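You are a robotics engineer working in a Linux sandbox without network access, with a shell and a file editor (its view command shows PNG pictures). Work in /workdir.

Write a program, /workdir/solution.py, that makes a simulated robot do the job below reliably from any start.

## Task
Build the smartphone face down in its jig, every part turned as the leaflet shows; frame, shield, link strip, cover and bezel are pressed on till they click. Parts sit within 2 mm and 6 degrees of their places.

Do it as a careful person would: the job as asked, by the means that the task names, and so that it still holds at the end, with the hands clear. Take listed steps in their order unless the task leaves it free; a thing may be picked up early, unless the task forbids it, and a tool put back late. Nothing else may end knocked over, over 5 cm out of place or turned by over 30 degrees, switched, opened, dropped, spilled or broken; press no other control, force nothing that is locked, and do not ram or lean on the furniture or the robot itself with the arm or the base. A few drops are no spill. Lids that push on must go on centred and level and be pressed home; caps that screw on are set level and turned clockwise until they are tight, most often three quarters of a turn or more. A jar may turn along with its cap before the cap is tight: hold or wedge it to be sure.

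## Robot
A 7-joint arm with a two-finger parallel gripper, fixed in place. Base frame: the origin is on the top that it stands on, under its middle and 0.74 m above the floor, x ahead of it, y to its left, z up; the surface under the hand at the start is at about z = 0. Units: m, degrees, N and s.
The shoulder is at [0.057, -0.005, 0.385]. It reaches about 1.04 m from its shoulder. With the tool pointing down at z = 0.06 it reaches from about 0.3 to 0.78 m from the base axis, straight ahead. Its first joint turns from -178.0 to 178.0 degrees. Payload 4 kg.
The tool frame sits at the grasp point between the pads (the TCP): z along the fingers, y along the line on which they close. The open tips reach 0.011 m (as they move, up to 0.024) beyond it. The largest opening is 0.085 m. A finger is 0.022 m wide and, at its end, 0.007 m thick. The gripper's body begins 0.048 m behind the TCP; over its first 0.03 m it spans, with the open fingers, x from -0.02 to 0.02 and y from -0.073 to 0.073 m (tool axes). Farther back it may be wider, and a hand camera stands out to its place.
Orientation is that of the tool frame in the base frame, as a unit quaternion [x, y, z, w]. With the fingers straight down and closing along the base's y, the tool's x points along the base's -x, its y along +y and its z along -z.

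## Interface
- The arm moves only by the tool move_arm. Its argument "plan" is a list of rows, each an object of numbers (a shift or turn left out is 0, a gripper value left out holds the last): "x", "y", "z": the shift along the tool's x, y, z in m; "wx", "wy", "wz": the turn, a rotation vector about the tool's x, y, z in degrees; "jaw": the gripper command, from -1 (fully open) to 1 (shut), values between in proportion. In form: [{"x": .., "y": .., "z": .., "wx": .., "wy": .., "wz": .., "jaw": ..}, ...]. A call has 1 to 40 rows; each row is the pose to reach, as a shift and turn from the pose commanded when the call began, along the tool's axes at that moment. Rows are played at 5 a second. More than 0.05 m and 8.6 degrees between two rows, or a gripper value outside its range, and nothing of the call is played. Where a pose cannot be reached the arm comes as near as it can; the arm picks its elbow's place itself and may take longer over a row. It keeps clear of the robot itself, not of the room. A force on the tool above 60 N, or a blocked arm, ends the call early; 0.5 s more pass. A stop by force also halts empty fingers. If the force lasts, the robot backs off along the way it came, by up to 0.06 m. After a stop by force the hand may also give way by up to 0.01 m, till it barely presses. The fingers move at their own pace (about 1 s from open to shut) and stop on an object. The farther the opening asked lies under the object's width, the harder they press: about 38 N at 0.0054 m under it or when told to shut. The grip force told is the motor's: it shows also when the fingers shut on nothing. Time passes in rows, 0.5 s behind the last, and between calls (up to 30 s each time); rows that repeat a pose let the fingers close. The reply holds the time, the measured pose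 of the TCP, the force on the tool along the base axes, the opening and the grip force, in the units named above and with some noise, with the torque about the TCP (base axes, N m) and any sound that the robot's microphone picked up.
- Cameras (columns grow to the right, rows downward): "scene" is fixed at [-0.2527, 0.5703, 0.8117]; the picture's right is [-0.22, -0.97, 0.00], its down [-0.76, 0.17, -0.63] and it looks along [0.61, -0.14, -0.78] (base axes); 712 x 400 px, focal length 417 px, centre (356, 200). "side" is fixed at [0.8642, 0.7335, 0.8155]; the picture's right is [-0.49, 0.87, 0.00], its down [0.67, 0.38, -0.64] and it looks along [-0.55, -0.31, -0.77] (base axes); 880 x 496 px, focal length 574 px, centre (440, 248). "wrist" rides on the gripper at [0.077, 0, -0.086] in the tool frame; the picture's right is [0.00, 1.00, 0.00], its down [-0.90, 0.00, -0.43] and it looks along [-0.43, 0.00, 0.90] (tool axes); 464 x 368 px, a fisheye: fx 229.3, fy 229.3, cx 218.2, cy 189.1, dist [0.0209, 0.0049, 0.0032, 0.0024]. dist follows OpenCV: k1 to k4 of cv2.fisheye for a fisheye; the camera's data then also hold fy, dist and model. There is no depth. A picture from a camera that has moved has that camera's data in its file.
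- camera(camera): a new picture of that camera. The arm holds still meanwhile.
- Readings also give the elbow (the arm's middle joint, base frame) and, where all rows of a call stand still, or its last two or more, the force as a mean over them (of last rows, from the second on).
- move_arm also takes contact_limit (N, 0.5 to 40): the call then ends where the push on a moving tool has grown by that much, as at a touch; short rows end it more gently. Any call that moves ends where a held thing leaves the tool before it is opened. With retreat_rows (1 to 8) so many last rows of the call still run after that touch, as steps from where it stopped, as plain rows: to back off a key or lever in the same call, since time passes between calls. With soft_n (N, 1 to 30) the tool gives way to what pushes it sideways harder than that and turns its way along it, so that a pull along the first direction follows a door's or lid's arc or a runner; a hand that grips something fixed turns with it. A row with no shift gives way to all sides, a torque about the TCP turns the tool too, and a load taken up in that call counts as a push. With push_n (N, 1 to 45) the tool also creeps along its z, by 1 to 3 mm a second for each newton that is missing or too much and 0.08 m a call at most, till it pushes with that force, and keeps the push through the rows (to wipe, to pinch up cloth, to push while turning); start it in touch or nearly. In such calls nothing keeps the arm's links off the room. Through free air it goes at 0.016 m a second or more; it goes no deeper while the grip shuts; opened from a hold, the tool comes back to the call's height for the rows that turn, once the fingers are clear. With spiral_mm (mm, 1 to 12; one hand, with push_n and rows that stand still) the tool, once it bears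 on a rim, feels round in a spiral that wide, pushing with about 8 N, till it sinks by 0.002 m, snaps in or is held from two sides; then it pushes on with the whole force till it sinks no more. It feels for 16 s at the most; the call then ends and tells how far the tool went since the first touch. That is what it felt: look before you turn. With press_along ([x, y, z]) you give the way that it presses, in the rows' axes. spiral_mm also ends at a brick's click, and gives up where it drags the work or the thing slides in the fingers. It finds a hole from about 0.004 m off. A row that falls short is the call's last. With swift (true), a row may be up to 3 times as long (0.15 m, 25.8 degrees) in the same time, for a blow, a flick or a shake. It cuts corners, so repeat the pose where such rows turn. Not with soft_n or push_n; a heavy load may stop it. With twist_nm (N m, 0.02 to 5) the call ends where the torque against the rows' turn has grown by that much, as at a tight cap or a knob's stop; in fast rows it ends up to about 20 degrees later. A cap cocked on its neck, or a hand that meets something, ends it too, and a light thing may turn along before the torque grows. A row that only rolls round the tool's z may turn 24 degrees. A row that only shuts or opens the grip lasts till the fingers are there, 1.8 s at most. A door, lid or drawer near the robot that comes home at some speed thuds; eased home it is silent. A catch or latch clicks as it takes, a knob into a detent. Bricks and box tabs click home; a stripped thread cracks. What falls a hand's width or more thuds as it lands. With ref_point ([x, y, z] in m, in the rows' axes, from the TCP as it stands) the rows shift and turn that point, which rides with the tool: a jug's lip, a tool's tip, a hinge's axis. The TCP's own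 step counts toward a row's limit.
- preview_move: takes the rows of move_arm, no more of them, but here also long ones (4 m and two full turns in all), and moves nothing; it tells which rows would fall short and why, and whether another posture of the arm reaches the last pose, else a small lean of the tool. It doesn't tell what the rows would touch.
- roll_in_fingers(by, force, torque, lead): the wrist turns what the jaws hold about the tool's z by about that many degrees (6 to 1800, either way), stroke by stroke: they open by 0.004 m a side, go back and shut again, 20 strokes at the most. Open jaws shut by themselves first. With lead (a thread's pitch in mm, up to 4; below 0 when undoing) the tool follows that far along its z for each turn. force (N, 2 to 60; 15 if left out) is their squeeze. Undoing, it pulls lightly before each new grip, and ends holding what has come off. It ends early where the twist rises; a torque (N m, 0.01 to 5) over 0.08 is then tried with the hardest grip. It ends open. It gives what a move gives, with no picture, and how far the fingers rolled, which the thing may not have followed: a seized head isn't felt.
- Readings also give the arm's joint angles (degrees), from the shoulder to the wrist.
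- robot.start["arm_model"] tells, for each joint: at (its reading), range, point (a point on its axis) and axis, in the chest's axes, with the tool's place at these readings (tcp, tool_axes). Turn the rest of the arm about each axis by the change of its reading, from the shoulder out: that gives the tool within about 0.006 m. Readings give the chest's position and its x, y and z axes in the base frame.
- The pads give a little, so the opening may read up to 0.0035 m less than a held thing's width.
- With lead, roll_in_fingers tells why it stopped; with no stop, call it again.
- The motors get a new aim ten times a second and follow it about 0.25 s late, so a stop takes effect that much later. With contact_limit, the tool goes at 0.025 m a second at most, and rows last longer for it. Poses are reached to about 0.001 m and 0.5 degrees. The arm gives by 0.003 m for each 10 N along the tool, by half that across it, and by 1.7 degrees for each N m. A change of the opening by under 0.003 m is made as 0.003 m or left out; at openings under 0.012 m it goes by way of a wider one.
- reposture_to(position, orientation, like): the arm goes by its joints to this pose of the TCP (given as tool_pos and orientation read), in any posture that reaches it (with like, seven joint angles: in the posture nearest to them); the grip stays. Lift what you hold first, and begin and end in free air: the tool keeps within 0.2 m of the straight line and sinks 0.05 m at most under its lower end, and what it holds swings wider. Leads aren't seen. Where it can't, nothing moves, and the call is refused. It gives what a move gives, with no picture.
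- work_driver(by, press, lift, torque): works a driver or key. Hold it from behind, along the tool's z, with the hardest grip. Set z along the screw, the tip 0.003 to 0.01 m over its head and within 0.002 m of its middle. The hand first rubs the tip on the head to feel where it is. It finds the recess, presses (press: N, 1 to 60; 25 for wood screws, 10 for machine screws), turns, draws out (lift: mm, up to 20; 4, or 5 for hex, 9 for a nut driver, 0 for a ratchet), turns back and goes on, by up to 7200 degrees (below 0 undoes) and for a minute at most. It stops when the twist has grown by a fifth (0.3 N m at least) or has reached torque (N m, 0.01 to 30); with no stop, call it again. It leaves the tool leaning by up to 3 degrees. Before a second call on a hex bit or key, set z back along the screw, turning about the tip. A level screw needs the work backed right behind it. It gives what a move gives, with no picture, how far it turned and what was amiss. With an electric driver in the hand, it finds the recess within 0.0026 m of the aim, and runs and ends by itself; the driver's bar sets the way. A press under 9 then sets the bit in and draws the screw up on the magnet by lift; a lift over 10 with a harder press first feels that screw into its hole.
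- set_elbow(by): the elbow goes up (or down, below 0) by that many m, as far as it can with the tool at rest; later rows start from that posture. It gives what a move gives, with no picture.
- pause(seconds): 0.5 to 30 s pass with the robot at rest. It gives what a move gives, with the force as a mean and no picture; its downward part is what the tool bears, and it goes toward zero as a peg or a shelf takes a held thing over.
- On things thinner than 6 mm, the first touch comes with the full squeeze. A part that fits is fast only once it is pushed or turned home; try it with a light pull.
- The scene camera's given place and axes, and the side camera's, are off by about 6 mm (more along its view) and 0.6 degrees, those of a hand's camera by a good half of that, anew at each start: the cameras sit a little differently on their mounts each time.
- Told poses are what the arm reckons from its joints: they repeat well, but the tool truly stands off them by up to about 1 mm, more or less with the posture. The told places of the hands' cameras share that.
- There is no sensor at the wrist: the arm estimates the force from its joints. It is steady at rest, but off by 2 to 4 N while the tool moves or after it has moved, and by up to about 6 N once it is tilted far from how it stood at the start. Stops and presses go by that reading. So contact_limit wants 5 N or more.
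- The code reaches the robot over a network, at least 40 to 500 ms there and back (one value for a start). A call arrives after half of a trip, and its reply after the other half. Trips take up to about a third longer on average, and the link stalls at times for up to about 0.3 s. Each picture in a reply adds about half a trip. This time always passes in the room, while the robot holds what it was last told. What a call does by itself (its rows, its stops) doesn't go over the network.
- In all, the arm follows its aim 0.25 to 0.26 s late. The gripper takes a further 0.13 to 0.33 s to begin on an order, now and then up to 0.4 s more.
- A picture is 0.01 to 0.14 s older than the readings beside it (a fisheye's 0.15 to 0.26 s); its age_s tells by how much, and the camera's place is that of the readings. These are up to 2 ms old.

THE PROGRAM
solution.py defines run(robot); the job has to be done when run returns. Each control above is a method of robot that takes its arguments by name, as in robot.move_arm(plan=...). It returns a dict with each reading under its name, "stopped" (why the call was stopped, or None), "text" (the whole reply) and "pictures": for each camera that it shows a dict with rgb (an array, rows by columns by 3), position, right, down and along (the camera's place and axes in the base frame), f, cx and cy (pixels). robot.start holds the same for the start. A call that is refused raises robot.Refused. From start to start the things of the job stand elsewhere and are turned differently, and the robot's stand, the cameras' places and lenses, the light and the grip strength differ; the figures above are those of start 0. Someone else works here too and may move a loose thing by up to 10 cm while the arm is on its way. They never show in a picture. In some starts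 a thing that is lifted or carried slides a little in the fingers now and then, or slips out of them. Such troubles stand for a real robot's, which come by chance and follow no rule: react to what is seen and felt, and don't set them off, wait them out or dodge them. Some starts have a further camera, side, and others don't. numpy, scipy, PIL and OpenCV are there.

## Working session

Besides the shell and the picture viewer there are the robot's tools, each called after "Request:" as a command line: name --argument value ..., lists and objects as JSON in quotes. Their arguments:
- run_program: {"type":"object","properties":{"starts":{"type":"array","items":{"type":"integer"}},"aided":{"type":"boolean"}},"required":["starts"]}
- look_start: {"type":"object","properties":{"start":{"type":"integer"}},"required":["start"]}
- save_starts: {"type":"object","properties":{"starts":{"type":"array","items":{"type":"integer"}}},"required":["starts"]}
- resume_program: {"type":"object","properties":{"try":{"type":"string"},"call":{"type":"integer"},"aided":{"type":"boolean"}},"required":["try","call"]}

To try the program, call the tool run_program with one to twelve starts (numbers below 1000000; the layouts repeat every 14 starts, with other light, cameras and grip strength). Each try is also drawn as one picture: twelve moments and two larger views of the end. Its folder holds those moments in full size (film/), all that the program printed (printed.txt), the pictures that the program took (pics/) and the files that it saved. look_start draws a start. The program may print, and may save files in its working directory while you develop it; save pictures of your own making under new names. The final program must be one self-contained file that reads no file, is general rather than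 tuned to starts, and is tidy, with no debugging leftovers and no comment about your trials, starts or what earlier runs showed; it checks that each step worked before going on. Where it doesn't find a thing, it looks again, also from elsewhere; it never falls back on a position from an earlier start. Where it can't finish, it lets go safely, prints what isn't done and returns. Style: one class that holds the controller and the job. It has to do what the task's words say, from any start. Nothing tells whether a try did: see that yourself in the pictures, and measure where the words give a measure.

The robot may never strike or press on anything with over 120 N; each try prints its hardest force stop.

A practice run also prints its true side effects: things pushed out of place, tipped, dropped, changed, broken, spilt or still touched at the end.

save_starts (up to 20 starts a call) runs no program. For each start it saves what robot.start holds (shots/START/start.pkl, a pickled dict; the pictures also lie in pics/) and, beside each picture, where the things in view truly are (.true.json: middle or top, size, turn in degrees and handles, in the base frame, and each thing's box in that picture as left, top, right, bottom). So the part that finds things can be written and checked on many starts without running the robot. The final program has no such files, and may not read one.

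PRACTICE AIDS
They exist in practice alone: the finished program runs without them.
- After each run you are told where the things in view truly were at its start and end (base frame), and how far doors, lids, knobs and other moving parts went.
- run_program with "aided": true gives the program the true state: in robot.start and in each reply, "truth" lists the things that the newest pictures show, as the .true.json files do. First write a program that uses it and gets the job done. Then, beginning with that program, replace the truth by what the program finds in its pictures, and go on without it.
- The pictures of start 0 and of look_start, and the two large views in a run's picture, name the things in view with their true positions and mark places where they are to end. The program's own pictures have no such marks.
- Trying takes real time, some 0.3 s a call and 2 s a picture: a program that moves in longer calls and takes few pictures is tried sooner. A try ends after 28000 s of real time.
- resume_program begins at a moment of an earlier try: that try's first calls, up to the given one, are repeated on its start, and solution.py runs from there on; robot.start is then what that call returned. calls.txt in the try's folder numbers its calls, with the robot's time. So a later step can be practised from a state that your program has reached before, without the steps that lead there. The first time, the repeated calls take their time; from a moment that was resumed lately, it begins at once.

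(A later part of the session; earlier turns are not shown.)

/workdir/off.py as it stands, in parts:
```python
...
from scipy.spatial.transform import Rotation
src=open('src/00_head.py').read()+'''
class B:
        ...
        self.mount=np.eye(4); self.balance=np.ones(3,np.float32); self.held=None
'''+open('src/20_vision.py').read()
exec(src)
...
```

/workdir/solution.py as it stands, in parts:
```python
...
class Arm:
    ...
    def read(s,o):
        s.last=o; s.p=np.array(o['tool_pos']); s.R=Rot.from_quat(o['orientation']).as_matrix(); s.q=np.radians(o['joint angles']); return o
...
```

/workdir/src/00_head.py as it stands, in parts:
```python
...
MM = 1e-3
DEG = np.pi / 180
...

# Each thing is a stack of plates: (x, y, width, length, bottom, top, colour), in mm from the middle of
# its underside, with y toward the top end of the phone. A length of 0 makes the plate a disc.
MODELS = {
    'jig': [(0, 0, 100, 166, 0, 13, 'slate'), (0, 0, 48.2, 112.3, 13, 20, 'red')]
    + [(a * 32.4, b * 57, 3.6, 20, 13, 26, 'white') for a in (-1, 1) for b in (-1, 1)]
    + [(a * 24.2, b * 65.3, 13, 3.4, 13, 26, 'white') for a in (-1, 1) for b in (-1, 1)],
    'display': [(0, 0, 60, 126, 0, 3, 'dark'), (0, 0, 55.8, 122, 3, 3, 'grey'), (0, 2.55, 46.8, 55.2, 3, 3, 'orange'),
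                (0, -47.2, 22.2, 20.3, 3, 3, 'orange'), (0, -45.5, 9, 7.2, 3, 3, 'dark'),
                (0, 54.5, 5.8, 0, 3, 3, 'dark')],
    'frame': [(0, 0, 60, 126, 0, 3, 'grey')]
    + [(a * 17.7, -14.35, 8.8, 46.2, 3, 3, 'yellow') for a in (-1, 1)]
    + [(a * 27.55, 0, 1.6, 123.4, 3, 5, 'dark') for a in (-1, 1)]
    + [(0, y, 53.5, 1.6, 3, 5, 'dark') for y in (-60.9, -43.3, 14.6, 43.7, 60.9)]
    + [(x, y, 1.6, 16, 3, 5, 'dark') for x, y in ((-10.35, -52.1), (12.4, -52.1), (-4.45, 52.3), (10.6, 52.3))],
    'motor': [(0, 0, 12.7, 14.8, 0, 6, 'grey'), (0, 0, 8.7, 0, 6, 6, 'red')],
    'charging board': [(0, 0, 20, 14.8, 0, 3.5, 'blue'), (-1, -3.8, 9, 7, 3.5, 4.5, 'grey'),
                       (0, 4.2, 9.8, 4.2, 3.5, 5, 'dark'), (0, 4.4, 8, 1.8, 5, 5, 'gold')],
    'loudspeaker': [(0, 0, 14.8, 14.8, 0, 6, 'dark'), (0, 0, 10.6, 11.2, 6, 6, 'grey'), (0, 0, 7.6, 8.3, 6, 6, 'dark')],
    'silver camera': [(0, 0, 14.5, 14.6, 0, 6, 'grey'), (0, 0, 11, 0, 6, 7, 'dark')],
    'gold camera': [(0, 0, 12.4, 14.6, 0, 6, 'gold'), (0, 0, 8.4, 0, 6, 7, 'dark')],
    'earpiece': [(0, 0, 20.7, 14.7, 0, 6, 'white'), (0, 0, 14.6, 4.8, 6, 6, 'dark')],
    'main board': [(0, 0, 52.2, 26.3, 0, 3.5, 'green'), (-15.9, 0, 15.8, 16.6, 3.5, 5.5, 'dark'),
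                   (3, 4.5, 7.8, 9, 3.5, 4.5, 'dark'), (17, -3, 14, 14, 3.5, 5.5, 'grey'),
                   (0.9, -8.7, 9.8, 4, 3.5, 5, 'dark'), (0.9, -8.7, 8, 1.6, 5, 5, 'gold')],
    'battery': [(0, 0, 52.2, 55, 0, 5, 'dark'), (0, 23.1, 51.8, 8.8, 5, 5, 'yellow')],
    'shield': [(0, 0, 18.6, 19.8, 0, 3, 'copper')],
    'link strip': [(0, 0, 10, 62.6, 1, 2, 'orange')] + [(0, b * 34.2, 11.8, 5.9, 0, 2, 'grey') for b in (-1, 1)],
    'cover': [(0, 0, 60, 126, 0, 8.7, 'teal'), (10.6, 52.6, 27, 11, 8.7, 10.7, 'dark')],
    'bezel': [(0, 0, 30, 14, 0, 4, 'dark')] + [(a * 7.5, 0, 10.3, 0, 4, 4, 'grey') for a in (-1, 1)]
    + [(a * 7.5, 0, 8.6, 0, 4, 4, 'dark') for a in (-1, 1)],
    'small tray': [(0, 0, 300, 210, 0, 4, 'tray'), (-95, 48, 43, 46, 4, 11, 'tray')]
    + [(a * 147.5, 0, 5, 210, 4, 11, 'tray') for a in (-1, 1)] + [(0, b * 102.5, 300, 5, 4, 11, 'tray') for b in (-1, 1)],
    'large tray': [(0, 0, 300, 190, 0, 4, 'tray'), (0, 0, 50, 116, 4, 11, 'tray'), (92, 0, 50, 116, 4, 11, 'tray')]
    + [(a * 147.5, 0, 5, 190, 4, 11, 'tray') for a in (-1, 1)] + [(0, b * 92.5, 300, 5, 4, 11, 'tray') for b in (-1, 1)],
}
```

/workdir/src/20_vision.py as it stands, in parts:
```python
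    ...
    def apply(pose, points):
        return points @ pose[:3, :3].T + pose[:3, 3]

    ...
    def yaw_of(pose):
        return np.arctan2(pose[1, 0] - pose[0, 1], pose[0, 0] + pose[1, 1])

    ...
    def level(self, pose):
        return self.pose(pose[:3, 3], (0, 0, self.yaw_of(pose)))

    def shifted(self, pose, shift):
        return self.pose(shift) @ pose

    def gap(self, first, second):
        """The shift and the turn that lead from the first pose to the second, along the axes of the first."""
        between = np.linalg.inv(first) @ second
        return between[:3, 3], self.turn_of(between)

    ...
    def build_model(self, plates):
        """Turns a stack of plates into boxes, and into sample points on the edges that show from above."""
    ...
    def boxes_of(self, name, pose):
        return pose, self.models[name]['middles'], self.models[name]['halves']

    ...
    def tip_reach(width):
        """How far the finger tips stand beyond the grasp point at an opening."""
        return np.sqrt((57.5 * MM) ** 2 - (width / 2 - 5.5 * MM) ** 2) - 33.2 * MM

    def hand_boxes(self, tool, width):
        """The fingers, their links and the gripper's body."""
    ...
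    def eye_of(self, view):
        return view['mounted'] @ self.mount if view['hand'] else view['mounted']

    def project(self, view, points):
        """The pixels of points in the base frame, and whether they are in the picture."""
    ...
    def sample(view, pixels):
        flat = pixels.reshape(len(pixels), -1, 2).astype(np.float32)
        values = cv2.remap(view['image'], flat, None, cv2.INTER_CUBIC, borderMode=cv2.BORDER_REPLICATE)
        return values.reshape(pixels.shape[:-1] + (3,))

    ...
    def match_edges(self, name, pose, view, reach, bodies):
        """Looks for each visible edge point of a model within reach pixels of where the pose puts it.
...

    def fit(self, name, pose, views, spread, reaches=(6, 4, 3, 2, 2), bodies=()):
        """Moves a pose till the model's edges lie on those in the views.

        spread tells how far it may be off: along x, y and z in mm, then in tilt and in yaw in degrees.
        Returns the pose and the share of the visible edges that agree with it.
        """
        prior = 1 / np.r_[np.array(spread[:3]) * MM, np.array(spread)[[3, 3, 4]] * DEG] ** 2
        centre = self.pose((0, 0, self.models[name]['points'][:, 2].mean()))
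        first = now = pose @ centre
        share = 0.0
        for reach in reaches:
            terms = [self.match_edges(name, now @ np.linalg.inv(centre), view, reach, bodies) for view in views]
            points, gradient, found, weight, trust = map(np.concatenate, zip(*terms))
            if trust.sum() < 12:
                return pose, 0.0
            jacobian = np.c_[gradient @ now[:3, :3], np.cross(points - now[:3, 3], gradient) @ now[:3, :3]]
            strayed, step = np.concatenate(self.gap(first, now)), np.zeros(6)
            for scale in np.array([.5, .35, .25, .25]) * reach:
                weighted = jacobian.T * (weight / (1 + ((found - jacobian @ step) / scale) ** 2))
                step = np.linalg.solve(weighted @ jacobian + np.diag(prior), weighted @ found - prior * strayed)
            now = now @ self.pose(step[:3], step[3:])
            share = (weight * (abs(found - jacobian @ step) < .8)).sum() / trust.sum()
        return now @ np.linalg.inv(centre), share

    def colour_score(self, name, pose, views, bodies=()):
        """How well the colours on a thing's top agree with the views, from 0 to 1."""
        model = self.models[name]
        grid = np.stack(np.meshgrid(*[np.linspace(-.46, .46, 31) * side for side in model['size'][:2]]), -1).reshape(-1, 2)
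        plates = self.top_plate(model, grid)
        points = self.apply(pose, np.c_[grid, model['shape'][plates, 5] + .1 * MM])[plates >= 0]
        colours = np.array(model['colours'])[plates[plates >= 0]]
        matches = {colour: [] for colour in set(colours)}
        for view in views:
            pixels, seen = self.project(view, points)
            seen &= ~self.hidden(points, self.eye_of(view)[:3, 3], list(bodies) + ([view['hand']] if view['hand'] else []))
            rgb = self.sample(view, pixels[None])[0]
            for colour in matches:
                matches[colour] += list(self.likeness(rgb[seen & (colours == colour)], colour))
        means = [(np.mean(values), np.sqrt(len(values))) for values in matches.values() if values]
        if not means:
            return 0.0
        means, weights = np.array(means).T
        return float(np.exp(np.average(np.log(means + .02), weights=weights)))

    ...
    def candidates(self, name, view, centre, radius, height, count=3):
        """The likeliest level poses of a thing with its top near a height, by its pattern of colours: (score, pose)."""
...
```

View /workdir/tmp/a.png

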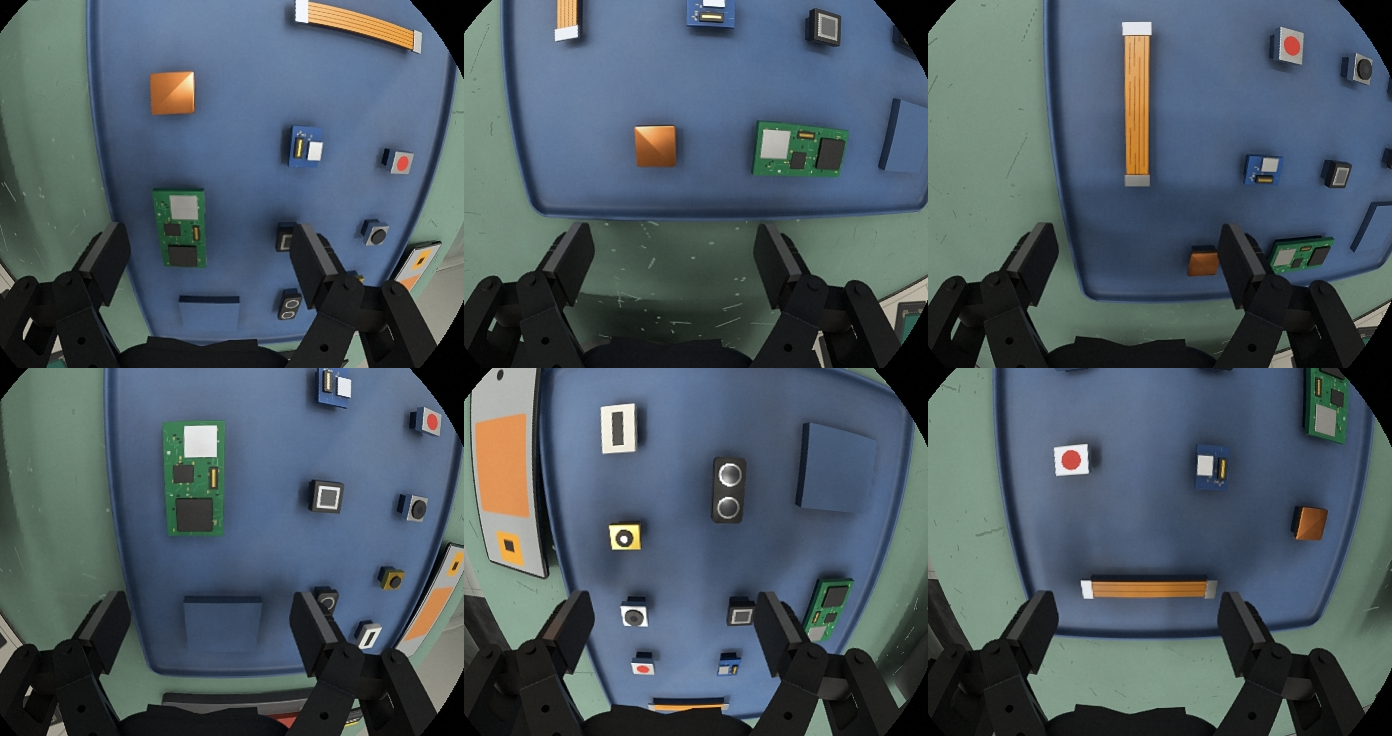

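```bash
cd /workdir; python3 - <<'E'
import re
s=open('src/00_head.py').read()
i=s.index("# Each thing is a stack")
s=s[:i]+'''# Each thing is a stack of plates: (x, y, width, length, bottom, top, colour), in mm from the middle of
# its underside, with y toward the top end of the phone. A length of 0 makes the plate a disc.
MODELS = {
    'jig': [(0, 0, 100, 166, 0, 13.3, 'slate'), (0, 0, 48, 112, 13.3, 20, 'red')]
    + [(a * 32.4, b * 57, 3.6, 20, 13.3, 26, 'white') for a in (-1, 1) for b in (-1, 1)]
    + [(a * 24.2, b * 65.3, 13, 3.4, 13.3, 26, 'white') for a in (-1, 1) for b in (-1, 1)],
    'display': [(0, 0, 60, 126, 0, 3, 'dark'), (0, 0, 55.3, 121.3, 3, 3, 'grey'), (0, 2.8, 46.5, 54.8, 3, 3, 'orange'),
                (0, -46.9, 22.2, 20.3, 3, 3, 'orange'), (0, -45, 9, 7.2, 3, 3, 'dark'), (0, 54.2, 5.8, 0, 3, 3, 'dark')],
    'frame': [(0, 0, 60, 126, 0, 3, 'grey')]
    + [(a * 17.7, -14.35, 8.8, 46.2, 3, 3, 'yellow') for a in (-1, 1)]
    + [(a * 27.55, 0, 1.6, 123.4, 3, 5, 'dark') for a in (-1, 1)]
    + [(0, y, 53.5, 1.6, 3, 5, 'dark') for y in (-60.9, -43.3, 14.6, 43.7, 60.9)]
    + [(x, y, 1.6, 16, 3, 5, 'dark') for x, y in ((-10.35, -52.1), (12.4, -52.1), (-4.45, 52.3), (10.6, 52.3))],
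    'motor': [(0, 0, 12.7, 14.8, 0, 5.8, 'grey'), (0, 0, 8.8, 0, 5.8, 5.8, 'red')],
    'charging board': [(0, 0, 20.1, 14.8, 0, 3, 'blue'), (-1.1, -4, 8.7, 6.8, 3, 4.7, 'grey'),
                       (0, 4.2, 10.1, 4, 3, 4.5, 'dark'), (0, 4.2, 8, 1.4, 4.5, 4.5, 'gold')],
    'loudspeaker': [(0, 0, 14.8, 14.8, 0, 5.7, 'dark'), (0, 0, 10.7, 11.3, 5.7, 5.7, 'grey'),
                    (0, 0, 7.6, 8.3, 5.7, 5.7, 'dark')],
    'silver camera': [(0, 0, 14.5, 14.6, 0, 5.4, 'grey'), (0, 0, 11, 0, 5.4, 7.2, 'dark')],
    'gold camera': [(0, 0, 12.6, 14.6, 0, 5.2, 'gold'), (0, 0, 8.2, 0, 5.2, 7, 'dark')],
    'earpiece': [(0, 0, 20.7, 14.7, 0, 6, 'white'), (0, 0, 14.5, 4.8, 6, 6, 'dark')],
    'main board': [(0, 0, 52.3, 26.2, 0, 3.5, 'green'), (-15.6, 0, 15.6, 16.6, 3.5, 5.6, 'dark'),
                   (3, 4.5, 8, 9.2, 3.5, 4.2, 'dark'), (17, -3, 13.8, 13.8, 3.5, 4.4, 'grey'),
                   (1, -8.5, 10.1, 4, 3.5, 4.5, 'dark'), (1, -8.5, 8, 1.4, 4.5, 4.5, 'gold')],
    'battery': [(0, 0, 52.1, 54.7, 0, 5, 'dark'), (0, 23, 51.8, 8.7, 5, 5, 'yellow')],
    'shield': [(0, 0, 18.5, 19.5, 0, 2.8, 'copper')],
    'link strip': [(0, 0, 10, 62.6, .8, 1.5, 'orange')] + [(0, b * 34.1, 11.8, 5.8, 0, 2.2, 'grey') for b in (-1, 1)],
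    'cover': [(0, 0, 60, 126, 0, 9, 'teal'), (10.6, 52.3, 27, 11, 9, 11, 'dark')],
    'bezel': [(0, 0, 30.1, 14.1, 0, 4.2, 'dark')] + [(a * 7.5, 0, 10.3, 0, 4.2, 4.2, 'grey') for a in (-1, 1)]
    + [(a * 7.5, 0, 8.2, 0, 4.2, 4.2, 'dark') for a in (-1, 1)],
    'small tray': [(0, 0, 300, 210, 0, 4, 'tray')]
    + [(a * 147.5, 0, 5, 210, 4, 11, 'tray') for a in (-1, 1)] + [(0, b * 102.5, 300, 5, 4, 11, 'tray') for b in (-1, 1)]
    + [(*stand, 4, 11, 'tray') for stand in (
        (-95, 48, 43, 46), (-5, 62, 43, 21), (68, 62, 15, 16), (-80, -14, 25, 12), (-10, 0, 12, 12), (44, 0, 16, 12),
        (108, -28, 10, 60), (-108, -62, 17, 12), (-58, -62, 10, 12), (-10, -62, 12, 12), (40, -62, 10, 12))],
    'large tray': [(0, 0, 300, 190, 0, 4, 'tray'), (0, 0, 50, 116, 4, 11, 'tray'), (92, 0, 50, 116, 4, 11, 'tray')]
    + [(a * 147.5, 0, 5, 190, 4, 11, 'tray') for a in (-1, 1)] + [(0, b * 92.5, 300, 5, 4, 11, 'tray') for b in (-1, 1)],
}

# The steps of the leaflet: each part, what it sits on, and where on that (mm). All are turned as the jig is.
STEPS = {
    'display': ('jig', (0, 0, 20)),
    'frame': ('display', (0, 0, 3)),
    'motor': ('frame', (20, -52.1, 3)),
    'charging board': ('frame', (1, -52.1, 3)),
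    'loudspeaker': ('frame', (-18.95, -52.1, 3)),
    'silver camera': ('frame', (19.05, 52.3, 3)),
    'gold camera': ('frame', (3.05, 52.3, 3)),
    'earpiece': ('frame', (-16, 52.3, 3)),
    'main board': ('frame', (0, 29.15, 3)),
    'battery': ('frame', (0, -14.3, 3)),
    'shield': ('main board', (-15.6, 0, 3.5)),
    'link strip': ('frame', (1, -13.65, 6.5)),
    'cover': ('frame', (0, 0, 3)),
    'bezel': ('cover', (10.6, 52.3, 9)),
}
CLICKING = ('frame', 'shield', 'link strip', 'cover', 'bezel')

FACE_DOWN = np.diag([-1.0, 1.0, -1.0, 1.0])
CAMERA = np.array([.077, 0, -.086])
SIGHT = np.array([-np.sin(17 * DEG), 0, np.cos(17 * DEG)])
CRUISE = .048
'''
open('src/00_head.py','w').write(s)

s=open('src/20_vision.py').read()
i=s.index("    def fit(self"); j=s.index("    def colour_score")
s=s[:i]+'''    def fit(self, name, pose, views, spread, reaches=(6, 4, 3, 2, 2), bodies=(), calibrate=False):
        """Moves a pose till the model's edges lie on those in the views; with calibrate, the hand camera too.

        spread tells how far it may be off: along x, y and z in mm, then in tilt and in yaw in degrees.
        Returns the pose and the share of the visible edges that agree with it.
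        """
        prior = 1 / np.r_[np.array(spread[:3]) * MM, np.array(spread)[[3, 3, 4]] * DEG] ** 2
        if calibrate:
            prior = np.r_[prior, [(5 * MM) ** -2] * 3, [(.5 * DEG) ** -2] * 3]
        centre = self.pose((0, 0, self.models[name]['points'][:, 2].mean()))
        first = now = pose @ centre
        share = 0.0
        for reach in reaches:
            terms = []
            for view in views:
                points, gradient, *rest = self.match_edges(name, now @ np.linalg.inv(centre), view, reach, bodies)
                moves = [np.c_[gradient @ frame[:3, :3], np.cross(points - frame[:3, 3], gradient) @ frame[:3, :3]]
                         for frame in (now, self.eye_of(view))]
                terms.append((np.c_[moves[0], -moves[1]][:, :len(prior)], *rest))
            jacobian, found, weight, trust = map(np.concatenate, zip(*terms))
            if trust.sum() < 12:
                return pose, 0.0
            strayed = np.concatenate(self.gap(first, now) + self.gap(np.eye(4), self.mount))[:len(prior)]
            step = np.zeros(len(prior))
            for scale in np.array([.5, .35, .25, .25]) * reach:
                weighted = jacobian.T * (weight / (1 + ((found - jacobian @ step) / scale) ** 2))
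                step = np.linalg.solve(weighted @ jacobian + np.diag(prior), weighted @ found - prior * strayed)
            now = now @ self.pose(step[:3], step[3:6])
            if calibrate:
                self.mount = self.mount @ self.pose(step[6:9], step[9:])
            share = (weight * (abs(found - jacobian @ step) < .8)).sum() / trust.sum()
        return now @ np.linalg.inv(centre), share

'''+s[j:]
open('src/20_vision.py','w').write(s)
E
cat > src/10_init.py <<'E'


class Trouble(Exception):
    """A step went wrong in a way that a new attempt may mend."""


class PhoneBuilder:
    """The controller of the arm and the job that it does."""

    def __init__(self, robot):
        self.robot = robot
        self.models = {name: self.build_model(plates) for name, plates in MODELS.items()}
        self.poses = {}
        self.done = []
        self.held = self.grip = self.leaflet = None
        self.mount = np.eye(4)
        self.balance = np.ones(3, np.float32)
        chain, chest = robot.start['arm_model'], np.array(robot.start['chest position'])
        axes = np.array(chain['axis'])
        self.chain = list(zip(np.array(chain['point']) + chest, axes / np.linalg.norm(axes, axis=1)[:, None],
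                              np.radians(chain['at'])))
        self.limits = np.radians(chain['range'])
        self.chain_end = self.pose(chain['tcp'] + chest, Rotation.from_matrix(np.transpose(chain['tool_axes'])).as_rotvec())
        self.shoulder = np.append(self.chain[0][0][:2], chest[2])
        self.note(robot.start)

E
cat > src/30_arm.py <<'E'

    # ------------------------------------------------------------------ the arm's reach

    def forward(self, joints):
        """The tool's pose at these joint angles, and a point and the axis of each joint."""
        pose, points, axes = np.eye(4), [], []
        for (point, axis, zero), angle in zip(self.chain, joints):
            points.append(self.apply(pose, point))
            axes.append(pose[:3, :3] @ axis)
            step = self.pose(turn=axis * (angle - zero))
            step[:3, 3] = point - step[:3, :3] @ point
            pose = pose @ step
        return pose @ self.chain_end, np.array(points), np.array(axes)

    def wrist_of(self, tool):
        """Where the wrist's middle is, seen from the shoulder."""
        return tool[:3, 3] - .3095 * tool[:3, 2] - self.shoulder

    def posture(self, tool):
        """Joint angles with the elbow up that reach a pose clear of their stops and of the leaflet, or None."""
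        wrist = self.wrist_of(tool)
        if not .247 < np.linalg.norm(wrist) < .729:
            return None
        bearing, free = np.arctan2(wrist[1], wrist[0]), [0, 1, 3, 4, 5, 6]
        for swivel in (0, .3, -.3):
            joints = np.array([bearing, .6, swivel, 1.6, 0, .9, self.yaw_of(tool @ FACE_DOWN) - bearing + np.pi])
            for _ in range(40):
                pose, points, axes = self.forward(joints)
                error = np.r_[tool[:3, 3] - pose[:3, 3], .3 * cv2.Rodrigues(tool[:3, :3] @ pose[:3, :3].T)[0].ravel()]
                if np.linalg.norm(error) < 1e-4:
                    joints = (joints + np.pi) % (2 * np.pi) - np.pi
                    inside = (joints > self.limits[:, 0] + 3 * DEG) & (joints < self.limits[:, 1] - 3 * DEG)
                    if inside.all() and self.leaflet_gap(joints) > .025:
                        return joints
                    break
                jacobian = np.c_[np.cross(axes, pose[:3, 3] - points), .3 * axes].T[:, free]
                step = jacobian.T @ np.linalg.solve(jacobian @ jacobian.T + 1e-5 * np.eye(6), error)
                joints[free] += step * min(1, .4 / abs(step).max())
                joints[3] = max(joints[3], .05)
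        return None

    def leaflet_gap(self, joints):
        """How far the forearm, the hand and its camera stay from the leaflet."""
        if self.leaflet is None:
            return 1.0
        tool, points, _ = self.forward(joints)
        wrist = self.wrist_of(tool) + self.shoulder
        balls = np.r_[np.linspace(points[3], wrist, 5), np.linspace(wrist, self.apply(tool, np.array([0, 0, -.02])), 6),
                      [self.apply(tool, CAMERA)]]
        beyond = abs(self.apply(np.linalg.inv(self.leaflet), balls)) - LEAFLET
        return (np.linalg.norm(np.maximum(beyond, 0), axis=1) - np.r_[[.05] * 5, [.06] * 6, .03]).min()

    def hand_points(self, width):
        """The corners of the hand and of its camera, along the tool's axes."""
        _, middles, halves = self.hand_boxes(None, width)
        corners = np.array(list(itertools.product((-1, 1), repeat=3)))
        return np.r_[(middles[:, None] + halves[:, None] * corners).reshape(-1, 3), CAMERA + .022 * corners]

    def lowest(self, tool):
        """The height of the lowest point of the hand and of what it holds."""
        points = self.hand_points(self.width)
        if self.held:
            corners = np.array(list(itertools.product((-.5, .5), (-.5, .5), (0, 1)))) * self.models[self.held]['size']
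            points = np.r_[points, self.apply(self.grip, corners)]
        return self.apply(tool, points)[:, 2].min()

    def lifted(self, tool):
        """The pose, raised as far as it takes to pass over all that lies on the table."""
        return self.shifted(tool, (0, 0, max(0, CRUISE - self.lowest(tool))))

    # ------------------------------------------------------------------ moving

    def note(self, reply):
        self.tool = self.pose(reply['tool_pos'], Rotation.from_quat(reply['orientation']).as_rotvec())
        self.joints = np.radians(reply['joint angles'])
        self.width, self.force = reply['width'], np.array(reply.get('mean force', reply['force']))
        self.reply = reply

    def command(self, control, **arguments):
        """Uses one of the robot's controls and keeps the readings that come back."""
        try:
            self.note(getattr(self.robot, control)(**arguments))
        except self.robot.Refused as refusal:
            raise Trouble(f'{control} was refused: {refusal}') from None

    def glide(self, target, step=.025, rest=0, **options):
        """Moves the tool in a straight line from where it truly is, by a step for each row."""
        shift, turn = self.gap(self.tool, target)
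        count = min(40 - rest, int(max(np.linalg.norm(shift) / step, np.linalg.norm(turn) / (7 * DEG))) + 1)
        rows = [dict(zip(('x', 'y', 'z', 'wx', 'wy', 'wz'), (np.r_[shift, turn / DEG] * min(row / count, 1)).tolist()))
                for row in range(1, count + rest + 1)]
        self.command('move_arm', plan=rows, **options)

    def settle(self, target, tolerance=.3 * MM, tries=4):
        """Corrects the tool's pose till the readings agree with the target."""
        for _ in range(tries):
            shift, turn = self.gap(self.tool, target)
            if np.linalg.norm(shift) < tolerance and np.linalg.norm(turn) < .4 * DEG:
                return
            self.glide(target)

    def swing(self, target, splits=3):
        """Goes to a pose by the joints, in several hops where one would sag or graze the leaflet."""
        goal = self.posture(target)
        if goal is None:
            raise Trouble('out of reach')
        path = np.linspace(self.joints, goal, 9)
        sags = min(self.lowest(self.forward(joints)[0]) for joints in path[1:-1]) < CRUISE - 5 * MM
        grazes = min(self.leaflet_gap(joints) for joints in path[1:-1]) < .015
        if splits and (sags or grazes):
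            middle = self.lifted(self.forward(path[4])[0])
            if grazes:
                middle = self.shifted(middle, .08 * self.leaflet[:3, 2])
            if self.posture(middle) is not None:
                self.swing(middle, splits - 1)
                return self.swing(target, splits - 1)
        self.command('reposture_to', position=target[:3, 3].tolist(), like=np.degrees(goal).tolist(),
                     orientation=Rotation.from_matrix(target[:3, :3]).as_quat().tolist())
        if self.reply['stopped'] or np.linalg.norm(self.gap(self.tool, target)[0]) > 5 * MM:
            raise Trouble(f'the arm did not arrive: {self.reply["stopped"]}')

    def travel(self, target):
        """Goes straight up to cruising height and then across to that height over a pose."""
        if self.lowest(self.tool) < CRUISE - 3 * MM:
            self.glide(self.lifted(self.tool), step=.012)
        self.swing(self.lifted(target))

    def open_to(self, width):
        self.command('move_arm', plan=[{'jaw': float(np.clip(1 - width / .0425, -1, 1))}])

    # ------------------------------------------------------------------ looking

    def picture(self):
        """A picture from the hand camera, taken once the arm has come to rest."""
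        self.command('pause', seconds=.5)
        picture = self.robot.camera(camera='wrist')['pictures']['wrist']
        return self.view_of(picture, self.hand_boxes(self.tool, self.width))

    def outward(self, point):
        """The axis to turn about so that fingers over a point lean away from the arm's base."""
        way = (point - self.shoulder)[:2]
        return np.array([way[1], -way[0], 0]) / np.linalg.norm(way)

    def look_at(self, point, distance, earlier=()):
        """Takes a picture of a point, from a side that differs from those of earlier views."""
        sides = [self.eye_of(view)[:3, 3] - point for view in earlier]
        options = []
        for yaw, lean in itertools.product(range(0, 360, 30), (0, 12, 24, 36, 48, -12, -24)):
            tool = self.pose(turn=self.outward(point) * lean * DEG) @ self.pose(turn=(0, 0, yaw * DEG)) @ FACE_DOWN
            tool = self.lifted(self.shifted(tool, point - self.apply(tool, CAMERA + distance * SIGHT)))
            side = self.apply(tool, CAMERA) - point
            side /= np.linalg.norm(side)
            apart = min([np.arccos(min(1, side @ other / np.linalg.norm(other))) for other in sides] + [32 * DEG])
            slant = max(0, np.arccos(side[2]) - 22 * DEG)
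            turn = np.linalg.norm(self.gap(self.tool, tool)[1])
            options.append((abs(lean) * DEG + 1.5 * slant + .03 * turn - apart, tool))
        for _, tool in sorted(options, key=lambda option: option[0]):
            if self.posture(tool) is not None:
                self.travel(tool)
                return dict(self.picture(), middle=point)
        raise Trouble('no place to look from')
E
sed -i "s/^CRUISE = .048/CRUISE = .048\nLEAFLET = np.array([.21, .1485, .002])/" src/00_head.py
cat > src/40_find.py <<'E'

    # ------------------------------------------------------------------ finding things

    def bodies(self, *without):
        return [self.boxes_of(name, pose) for name, pose in self.poses.items() if name not in without and 'tray' not in name]

    def fixed_views(self):
        """New pictures from the cameras that stand in the room."""
        cameras = [name for name in self.robot.start['pictures'] if name != 'wrist']
        return [self.view_of(self.robot.camera(camera=name)['pictures'][name]) for name in cameras]

    def find_jig(self):
        """Finds the jig from afar and confirms it from above."""
        self.glide(self.shifted(self.tool, (0, 0, max(0, .38 - self.tool[2, 3]))))
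        for bearing in (None, -50, 0, 50):
            if bearing is not None:
                self.swing(self.pose(self.shoulder + (.4 * np.cos(bearing * DEG), .4 * np.sin(bearing * DEG), 0)) @ FACE_DOWN)
            views = self.fixed_views() + [self.picture()]
            found = [guess for view in views for guess in self.candidates('jig', view, (.35, 0), .6, .018, 2)]
            for _, guess in sorted(found, key=lambda guess: -guess[0])[:2]:
                view = self.look_at(guess[:3, 3], .47)
                pose = self.candidates('jig', view, guess[:3, 3], .12, .018, 1)[0][1]
                pose, share = self.fit('jig', pose, [view], (20, 20, 3, .5, 10))
                if share > .4 and self.colour_score('jig', pose, [view]) > .4:
                    self.poses['jig'] = pose
                    return views
        raise Trouble('the jig is nowhere to be seen')

    def calibrate(self):
        """Learns from the jig how the hand camera truly sits, how high the jig is and which end has the label."""
        views = []
        for distance in (.27, .27, .14, .14, .14, .14):
            views.append(self.look_at(self.apply(self.poses['jig'], np.array([0, 0, .02])), distance, views[2 * (len(views) > 1):]))
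            self.poses['jig'], share = self.fit('jig', self.poses['jig'], views, (20, 20, 2, .3, 10), (12, 9, 6, 4, 3, 2), calibrate=True)
        jig = self.level(self.poses['jig'])
        self.open_to(0)
        pad = self.shifted(self.pose(self.apply(jig, np.array([0, 0, .02])), (0, 0, self.yaw_of(self.tool @ FACE_DOWN))), (0, 0, self.tip_reach(0))) @ FACE_DOWN
        self.travel(pad)
        self.glide(self.shifted(pad, (0, 0, .008)), step=.008)
        self.glide(self.shifted(pad, (0, 0, -.012)), step=.6 * MM, contact_limit=6)
        self.command('pause', seconds=.5)
        jig[2, 3] = self.tool[2, 3] - self.tip_reach(0) - .02
        self.glide(self.lifted(self.tool), step=.012)
        self.open_to(.085)
        jig, share = self.fit('jig', jig, views, (5, 5, .005, .3, 3), (3, 2, 2, 2), calibrate=True)
        label = np.stack(np.meshgrid(np.linspace(-.035, .035, 40), np.linspace(-.080, -.070, 8), .0135), -1).reshape(-1, 3)
        ends = [jig, jig @ self.pose(turn=(0, 0, np.pi))]
        writing = [sum(self.sample(view, self.project(view, self.apply(end, label))[0]).std() for view in views[:2]) for end in ends]
        self.poses['jig'] = ends[int(np.argmax(writing))]
        return views[:2]
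E
cat > src/90_run.py <<'E'


def run(robot):
    PhoneBuilder(robot).build()
E
cat > dev.py <<'E'

import pickle, time, base64, zlib, traceback
def fmt(T): return f"{np.round(T[:3,3]*1e3,2).tolist()} {Rotation.from_matrix(T[:3,:3]).as_euler('ZYX',degrees=True).round(1).tolist()}"
class Dev(PhoneBuilder):
    calls = 0
    npic = 0
    def log(self, *a):
        with open('log.txt', 'a') as f: print(f"[{self.calls} t{self.reply['t']}]", *a, file=f)
    def command(self, control, **k):
        super().command(control, **k); self.calls += 1
        r = self.reply
        extra = [l for l in r['text'].split('\n') if l.split(':')[0] not in KNOWN]
        with open('trace.txt', 'a') as f:
            print(self.calls, r['t'], control, len(k.get('plan', ())), {a: b for a, b in k.items() if a not in ('plan', 'position', 'orientation', 'like')}, fmt(self.tool @ FACE_DOWN), 'w', r['width'], r['gripper_force'], 'F', self.force.tolist(), 'q', r['joint angles'], r['stopped'], extra, file=f)
        if r['stopped'] or extra: self.log('  !', control, r['stopped'], extra)
    def view_of(self, picture, hand=None):
        v = super().view_of(picture, hand); self.calls += 1; self.npic += 1
        v['id'] = self.calls
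        pickle.dump(dict(picture=picture, tool=self.tool, width=self.width, hand=hand is not None, mount=self.mount, poses=dict(self.poses), held=self.held, grip=self.grip, done=list(self.done)), open(f'v{self.calls:04d}.pkl', 'wb'))
        return v
    def fit(self, name, pose, views, spread, *a, **k):
        T, s = super().fit(name, pose, views, spread, *a, **k)
        if not getattr(self, 'quiet', 0): self.log('  fit', name, [v['id'] for v in views], spread, fmt(T), round(s, 2), ('mount ' + fmt(self.mount)) if k.get('calibrate') else '')
        return T, s
    def checkpoint(self, tag):
        st = {k: v for k, v in self.__dict__.items() if k not in ('robot', 'models', 'reply')}
        pickle.dump(st, open(f'ck_{self.calls:04d}_{tag}.pkl'.replace(' ', '_'), 'wb'))
    @classmethod
    def make(cls, robot, state):
        if state is None: return cls(robot)
        self = cls.__new__(cls); self.robot = robot
        self.models = {name: self.build_model(plates) for name, plates in MODELS.items()}
        self.__dict__.update(pickle.loads(zlib.decompress(base64.b64decode(state))))
        if 'tool_pos' in robot.start: self.note(robot.start)
        return self
KNOWN = {'t','tool_pos','orientation','force','mean force','moment','width','gripper_force','joint angles','elbow',"joints allow a turn about the tool's z of",'chest position','chest axes'}
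E
cat > mk.py <<'E'
"""mk.py [exp.py [checkpoint.pkl]] : builds solution.py"""
import sys,glob,base64,zlib
s=''.join(open(f).read() for f in sorted(glob.glob('src/*.py')))
if len(sys.argv)>1:
    state=repr(base64.b64encode(zlib.compress(open(sys.argv[2],'rb').read())).decode()) if len(sys.argv)>2 else 'None'
    s+=open('dev.py').read()+f'\nSTATE={state}\n'+open(sys.argv[1]).read()
open('solution.py','w').write(s)
compile(s,'solution.py','exec')
E
cat > e_survey.py <<'E'
def run(robot):
    b=Dev.make(robot,STATE)
    try:
        b.find_jig(); V=b.calibrate()
        print('jig',fmt(b.poses['jig']),'mount',fmt(b.mount))
        for x in (-.22,-.44,.22,.44):
            b.look_at(b.apply(b.poses['jig'],np.array([x,-.04,.01])),.27)
        b.fixed_views()
        b.command('pause',seconds=.5)
        b.checkpoint('survey')
    except Exception: traceback.print_exc()
E
python3 mk.py e_survey.py
```

```text
(no output)
```

Request:
run_program --starts '[0]'

```text
start 0: the program ran to its end; ended at 95 s after 43 calls; force stops 0; side effects: none; picture: runs/007_start0/film.png
truly, at the start (base frame, m): display panel middle [0.196, 0.511, 0.007], turned -97.0 degrees; black loudspeaker middle [0.11, 0.375, 0.014], turned 180.0 degrees; blue charging board middle [0.056, 0.375, 0.013], turned 180.0 degrees; vibration motor middle [0.06, 0.437, 0.014], turned 180.0 degrees; green main board middle [0.105, 0.313, 0.014], turned 180.0 degrees; white earpiece middle [0.208, 0.437, 0.014], turned 180.0 degrees; gold camera middle [0.158, 0.437, 0.014], turned 180.0 degrees; silver camera middle [0.11, 0.437, 0.015], turned 180.0 degrees; flat phone battery middle [0.395, 0.505, 0.002], turned -87.0 degrees; phone frame middle [0.586, 0.417, 0.014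], turned 108.0 degrees; copper shield middle [0.032, 0.313, 0.012], turned 180.0 degrees; orange link strip middle [-0.008, 0.403, 0.012], turned 180.0 degrees; teal phone cover middle [0.668, 0.354, 0.009], turned -176.0 degrees; camera bezel middle [0.18, 0.389, 0.013], turned 180.0 degrees; smartphone leaflet middle [0.384, 0.065, 0.133], turned -166.0 degrees; blue parts tray middle [0.576, 0.348, 0.006], turned -176.0 degrees
truly, at the end (base frame, m): display panel middle [0.196, 0.511, 0.007], turned -97.0 degrees; black loudspeaker middle [0.11, 0.375, 0.014], turned 180.0 degrees; blue charging board middle [0.056, 0.375, 0.013], turned 180.0 degrees; vibration motor middle [0.06, 0.437, 0.014], turned 180.0 degrees; green main board middle [0.105, 0.313, 0.014], turned 180.0 degrees; white earpiece middle [0.208, 0.437, 0.014], turned 180.0 degrees; gold camera middle [0.158, 0.437, 0.014], turned 180.0 degrees; silver camera middle [0.11, 0.437, 0.015], turned 180.0 degrees; flat phone battery middle [0.395, 0.505, 0.002], turned -87.0 degrees; phone frame middle [0.586, 0.417, 0.014], turned 108.0 degrees; copper shield middle [0.032, 0.313, 0.012], turned 180.0 degrees; orange link strip middle [-0.008, 0.403, 0.012], turned 180.0 degrees; teal phone cover middle [0.668, 0.354, 0.009], turned -176.0 degrees; camera bezel middle [0.18, 0.389, 0.013], turned 180.0 degrees; blue parts tray middle [0.1, 0.375, 0.007], turned 180.0 degrees; phone jig middle [0.34, 0.355, 0.013], turned 180.0 degrees
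jig [325.87, 352.48, 0.26] [178.5, -0.0, 0.4] mount [27.0, -2.28, 0.77] [-0.9, -4.7, 1.1]
Traceback (most recent call last):
  File "solution.py", line 692, in run
    b.look_at(b.apply(b.poses['jig'],np.array([x,-.04,.01])),.27)
    ~~~~~~~~~^^^^^^^^^^^^^^^^^^^^^^^^^^^^^^^^^^^^^^^^^^^^^^^^^^^^
  File "solution.py", line 591, in look_at
    self.travel(tool)
    ~~~~~~~~~~~^^^^^^
  File "solution.py", line 558, in travel
    self.swing(self.lifted(target))
    ~~~~~~~~~~^^^^^^^^^^^^^^^^^^^^^
  File "solution.py", line 549, in swing
    self.command('reposture_to', position=target[:3, 3].tolist(), like=np.degrees(goal).tolist(),
    ~~~~~~~~~~~~^^^^^^^^^^^^^^^^^^^^^^^^^^^^^^^^^^^^^^^^^^^^^^^^^^^^^^^^^^^^^^^^^^^^^^^^^^^^^^^^^
  File "solution.py", line 657, in command
    super().command(control, **k); self.calls += 1
    ~~~~~~~~~~~~~~~^^^^^^^^^^^^^^
  File "solution.py", line 516, in command
    raise Trouble(f'{control} was refused: {refusal}') from None
<run_path>.Trouble: reposture_to was refused: it found no way there; nothing moved
```

```bash
cd /workdir/runs/007_start0; ls; cat log.txt; cut -c1-260 trace.txt; cat calls.txt | tail -5
```

```text
calls.txt
film
film.png
log.txt
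pics
printed.txt
solution.py
trace.txt
v0002.pkl
v0003.pkl
v0005.pkl
v0008.pkl
v0011.pkl
v0014.pkl
v0017.pkl
v0020.pkl
v0023.pkl
v0026.pkl
v0036.pkl
v0039.pkl
v0042.pkl
[8 t9.9]   fit jig [8] (20, 20, 3, 0.5, 10) [330.94, 350.28, 4.5] [-0.4, 0.2, -0.1] 0.95 
[11 t13.6]   fit jig [11] (20, 20, 2, 0.3, 10) [331.54, 350.87, 4.75] [-0.4, 0.2, -0.1] 0.95 mount [-0.04, -0.74, 1.46] [0.0, 0.0, 0.1]
[14 t26.1]   fit jig [11, 14] (20, 20, 2, 0.3, 10) [323.26, 351.69, 4.98] [-0.4, 0.1, -0.0] 0.63 mount [0.13, -7.28, -2.04] [0.1, 0.2, 0.3]
[17 t29.2]   fit jig [11, 14, 17] (20, 20, 2, 0.3, 10) [323.17, 351.71, 5.17] [-0.4, 0.1, -0.0] 0.53 mount [0.56, -8.27, -2.61] [0.0, 0.1, 0.1]
[20 t37.8]   fit jig [11, 14, 17, 20] (20, 20, 2, 0.3, 10) [323.21, 351.87, 5.35] [-0.6, 0.0, -0.1] 0.4 mount [-0.38, -8.1, -2.9] [0.2, 0.3, 0.1]
[23 t45.8]   fit jig [11, 14, 17, 20, 23] (20, 20, 2, 0.3, 10) [326.07, 350.79, 5.71] [-1.3, -0.6, -1.7] 0.4 mount [15.88, -9.82, -2.51] [-0.2, -3.0, -0.8]
[26 t63.4]   fit jig [11, 14, 17, 20, 23, 26] (20, 20, 2, 0.3, 10) [326.29, 351.41, 6.29] [-1.8, -0.7, -3.2] 0.33 mount [29.21, -1.8, 0.79] [-0.8, -5.5, 0.9]
[30 t75.1]   ! move_arm stopped in row 31: the force on the tool changed by as much as was asked; the commanded pose now lies on the row's line, as far along as the tool got ["stopped in row 31: the force on the tool changed by as much as was asked; the commanded pose now lies on the row's line, as far along as the tool got"]
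[33 t79.4]   fit jig [11, 14, 17, 20, 23, 26] (5, 5, 0.005, 0.3, 3) [325.87, 352.48, 0.26] [-1.5, 0.0, -0.4] 0.24 mount [27.0, -2.28, 0.77] [-0.9, -4.7, 1.1]
1 1.0 move_arm 2 {} [455.5, 88.9, 379.9] [-0.1, -0.2, 0.1] w 0.0853 0.0 F [0.7, 1.1, -0.8] q [-31.7, 28.4, -67.1, 92.8, 26.7, 76.7, 140.7] None []
4 2.5 pause 0 {'seconds': 0.5} [455.5, 89.1, 380.3] [-0.1, -0.1, 0.1] w 0.0853 0.0 F [0.42, 1.01, -1.02] q [-31.6, 28.4, -67.1, 92.6, 26.7, 76.9, 140.7] None []
6 8.8 reposture_to 0 {} [269.7, 355.5, 363.2] [0.0, -0.1, 0.0] w 0.0853 0.1 F [0.9, 0.5, -2.3] q [60.1, 16.5, 0.9, 95.0, -0.2, 68.4, 120.9] None []
7 9.9 pause 0 {'seconds': 0.5} [269.9, 355.4, 363.0] [0.0, -0.1, 0.0] w 0.0853 0.1 F [1.01, 0.5, -2.33] q [60.0, 16.6, 0.9, 95.0, -0.2, 68.5, 120.9] None []
9 12.4 reposture_to 0 {} [329.5, 350.0, 196.5] [0.0, -0.1, -0.1] w 0.0853 0.1 F [0.2, 0.8, 0.3] q [51.9, 33.0, -0.6, 104.4, 0.6, 42.5, 127.1] None []
10 13.6 pause 0 {'seconds': 0.5} [329.2, 350.2, 196.9] [0.0, -0.1, 0.0] w 0.0853 0.0 F [0.16, 0.62, 0.25] q [52.0, 33.0, -0.6, 104.4, 0.6, 42.5, 127.1] None []
12 25.0 reposture_to 0 {} [333.2, 349.8, 196.9] [150.2, -0.1, 0.0] w 0.0853 0.1 F [-0.6, 0.5, 0.2] q [52.4, 33.2, 0.9, 104.1, -0.9, 42.8, -80.8] None []
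13 26.1 pause 0 {'seconds': 0.5} [333.2, 349.8, 196.8] [150.2, -0.1, 0.0] w 0.0853 0.0 F [-0.86, 0.64, 0.15] q [52.4, 33.2, 0.9, 104.1, -0.9, 42.8, -80.8] None []
15 28.1 reposture_to 0 {} [291.8, 369.8, 72.8] [150.2, -0.1, 0.0] w 0.0853 0.1 F [0.8, 1.6, -1.0] q [57.6, 47.3, -0.2, 108.8, 0.1, 23.9, -87.6] None []
16 29.2 pause 0 {'seconds': 0.5} [291.9, 369.8, 72.5] [150.2, -0.1, 0.0] w 0.0853 0.0 F [0.68, 1.62, -1.18] q [57.5, 47.4, -0.2, 108.8, 0.1, 23.8, -87.5] None []
18 36.7 reposture_to 0 {} [323.1, 315.2, 72.8] [-90.0, -0.1, 0.1] w 0.0853 0.0 F [0.9, -0.2, -1.9] q [49.6, 45.9, -0.5, 113.9, 1.4, 20.1, 38.7] None []
19 37.8 pause 0 {'seconds': 0.5} [323.0, 315.3, 72.7] [-90.0, -0.1, 0.1] w 0.0853 0.1 F [0.78, -0.13, -1.86] q [49.6, 45.9, -0.5, 113.9, 1.4, 20.1, 38.7] None []
21 44.7 reposture_to 0 {} [354.3, 369.8, 72.9] [29.8, 0.1, 0.0] w 0.0853 0.0 F [-0.8, 0.9, -1.2] q [49.1, 49.8, -3.3, 101.2, 5.1, 29.2, 154.1] None []
22 45.8 pause 0 {'seconds': 0.5} [354.3, 369.7, 73.0] [29.8, 0.1, 0.0] w 0.0853 0.1 F [-0.84, 0.96, -1.2] q [49.1, 49.8, -3.3, 101.3, 5.1, 29.2, 154.1] None []
24 62.3 reposture_to 0 {} [343.9, 382.4, 73.2] [59.8, 0.2, 0.1] w 0.0853 0.0 F [-0.2, 1.6, -1.2] q [65.1, 50.8, 18.4, 101.1, -27.0, 32.7, -150.2] None []
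25 63.4 pause 0 {'seconds': 0.5} [344.0, 382.3, 73.3] [59.8, 0.1, 0.1] w 0.0853 0.0 F [-0.19, 1.63, -1.1] q [65.1, 50.8, 18.4, 101.0, -27.0, 32.8, -150.1] None []
27 66.2 move_arm 1 {} [344.0, 382.4, 73.2] [59.8, 0.1, 0.1] w 0.0 28.2 F [-0.22, 1.63, -1.1] q [65.1, 50.8, 18.4, 101.0, -27.0, 32.7, -150.1] None []
28 67.3 reposture_to 0 {} [326.3, 351.0, 71.8] [59.8, 0.1, 0.1] w 0.0 28.8 F [0.7, 2.0, 0.2] q [63.9, 48.5, 16.7, 108.3, -28.2, 27.3, -147.3] None []
29 68.3 move_arm 2 {} [326.0, 352.1, 58.5] [59.8, 0.2, 0.1] w 0.0 29.1 F [-0.5, 0.5, 0.2] q [63.5, 50.2, 15.9, 108.1, -29.0, 25.9, -146.8] None []
30 75.1 move_arm 34 {'contact_limit': 6} [326.3, 351.5, 44.3] [59.7, -0.2, -0.1] w 0.0 27.8 F [-0.6, 0.2, -0.9] q [62.7, 51.9, 14.7, 108.3, -30.0, 23.4, -145.8] stopped in row 31: the force on the tool changed by as much as was asked; the commanded pose now li
31 76.2 pause 0 {'seconds': 0.5} [326.4, 351.7, 44.3] [59.7, -0.2, -0.1] w 0.0 27.3 F [-0.53, 0.47, -1.39] q [62.7, 51.9, 14.7, 108.3, -30.0, 23.3, -145.8] None []
32 77.4 move_arm 3 {} [327.0, 350.8, 72.0] [59.7, -0.4, -0.1] w 0.0 29.1 F [-0.3, -0.6, -1.6] q [64.1, 48.4, 17.1, 108.7, -28.9, 26.8, -146.7] None []
33 79.4 move_arm 1 {} [326.6, 350.9, 71.5] [59.7, -0.2, -0.1] w 0.0853 0.2 F [0.21, -0.72, -1.3] q [64.2, 48.5, 17.1, 108.7, -28.9, 26.8, -146.7] None []
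34 82.3 reposture_to 0 {} [545.6, 384.9, 181.8] [60.3, -0.2, 0.1] w 0.0853 0.0 F [-1.5, 0.7, -0.9] q [38.9, 53.7, 1.7, 63.3, -1.8, 62.9, -156.9] None []
35 83.4 pause 0 {'seconds': 0.5} [545.7, 384.8, 182.0] [60.3, -0.2, 0.1] w 0.0853 0.1 F [-1.57, 0.78, -0.73] q [39.0, 53.6, 1.8, 63.4, -1.8, 62.9, -156.9] None []
37 87.9 reposture_to 0 {} [736.7, 362.6, 178.6] [120.0, 0.4, -12.2] w 0.0853 0.1 F [0.0, 0.0, -0.9] q [27.8, 69.2, -1.5, 30.7, 1.6, 68.1, -88.6] None []
38 89.0 pause 0 {'seconds': 0.5} [736.5, 362.6, 178.5] [119.9, 0.4, -12.2] w 0.0853 0.0 F [0.18, 0.3, -0.58] q [27.8, 69.1, -1.5, 30.7, 1.6, 68.0, -88.6] None []
40 93.6 reposture_to 0 {} [107.9, 396.6, 182.4] [120.0, -0.1, 0.1] w 0.0853 0.0 F [1.8, 0.9, -0.7] q [83.8, 30.7, 1.3, 113.5, -1.2, 35.7, -141.7] None []
41 94.7 pause 0 {'seconds': 0.5} [108.0, 396.8, 182.4] [120.0, -0.1, 0.1] w 0.0853 0.1 F [1.89, 0.75, -0.67] q [83.8, 30.7, 1.3, 113.4, -1.2, 35.8, -141.7] None []
38 89.0 s pause
39 89.1 s camera
40 93.6 s reposture_to
41 94.7 s pause
42 94.8 s camera
```

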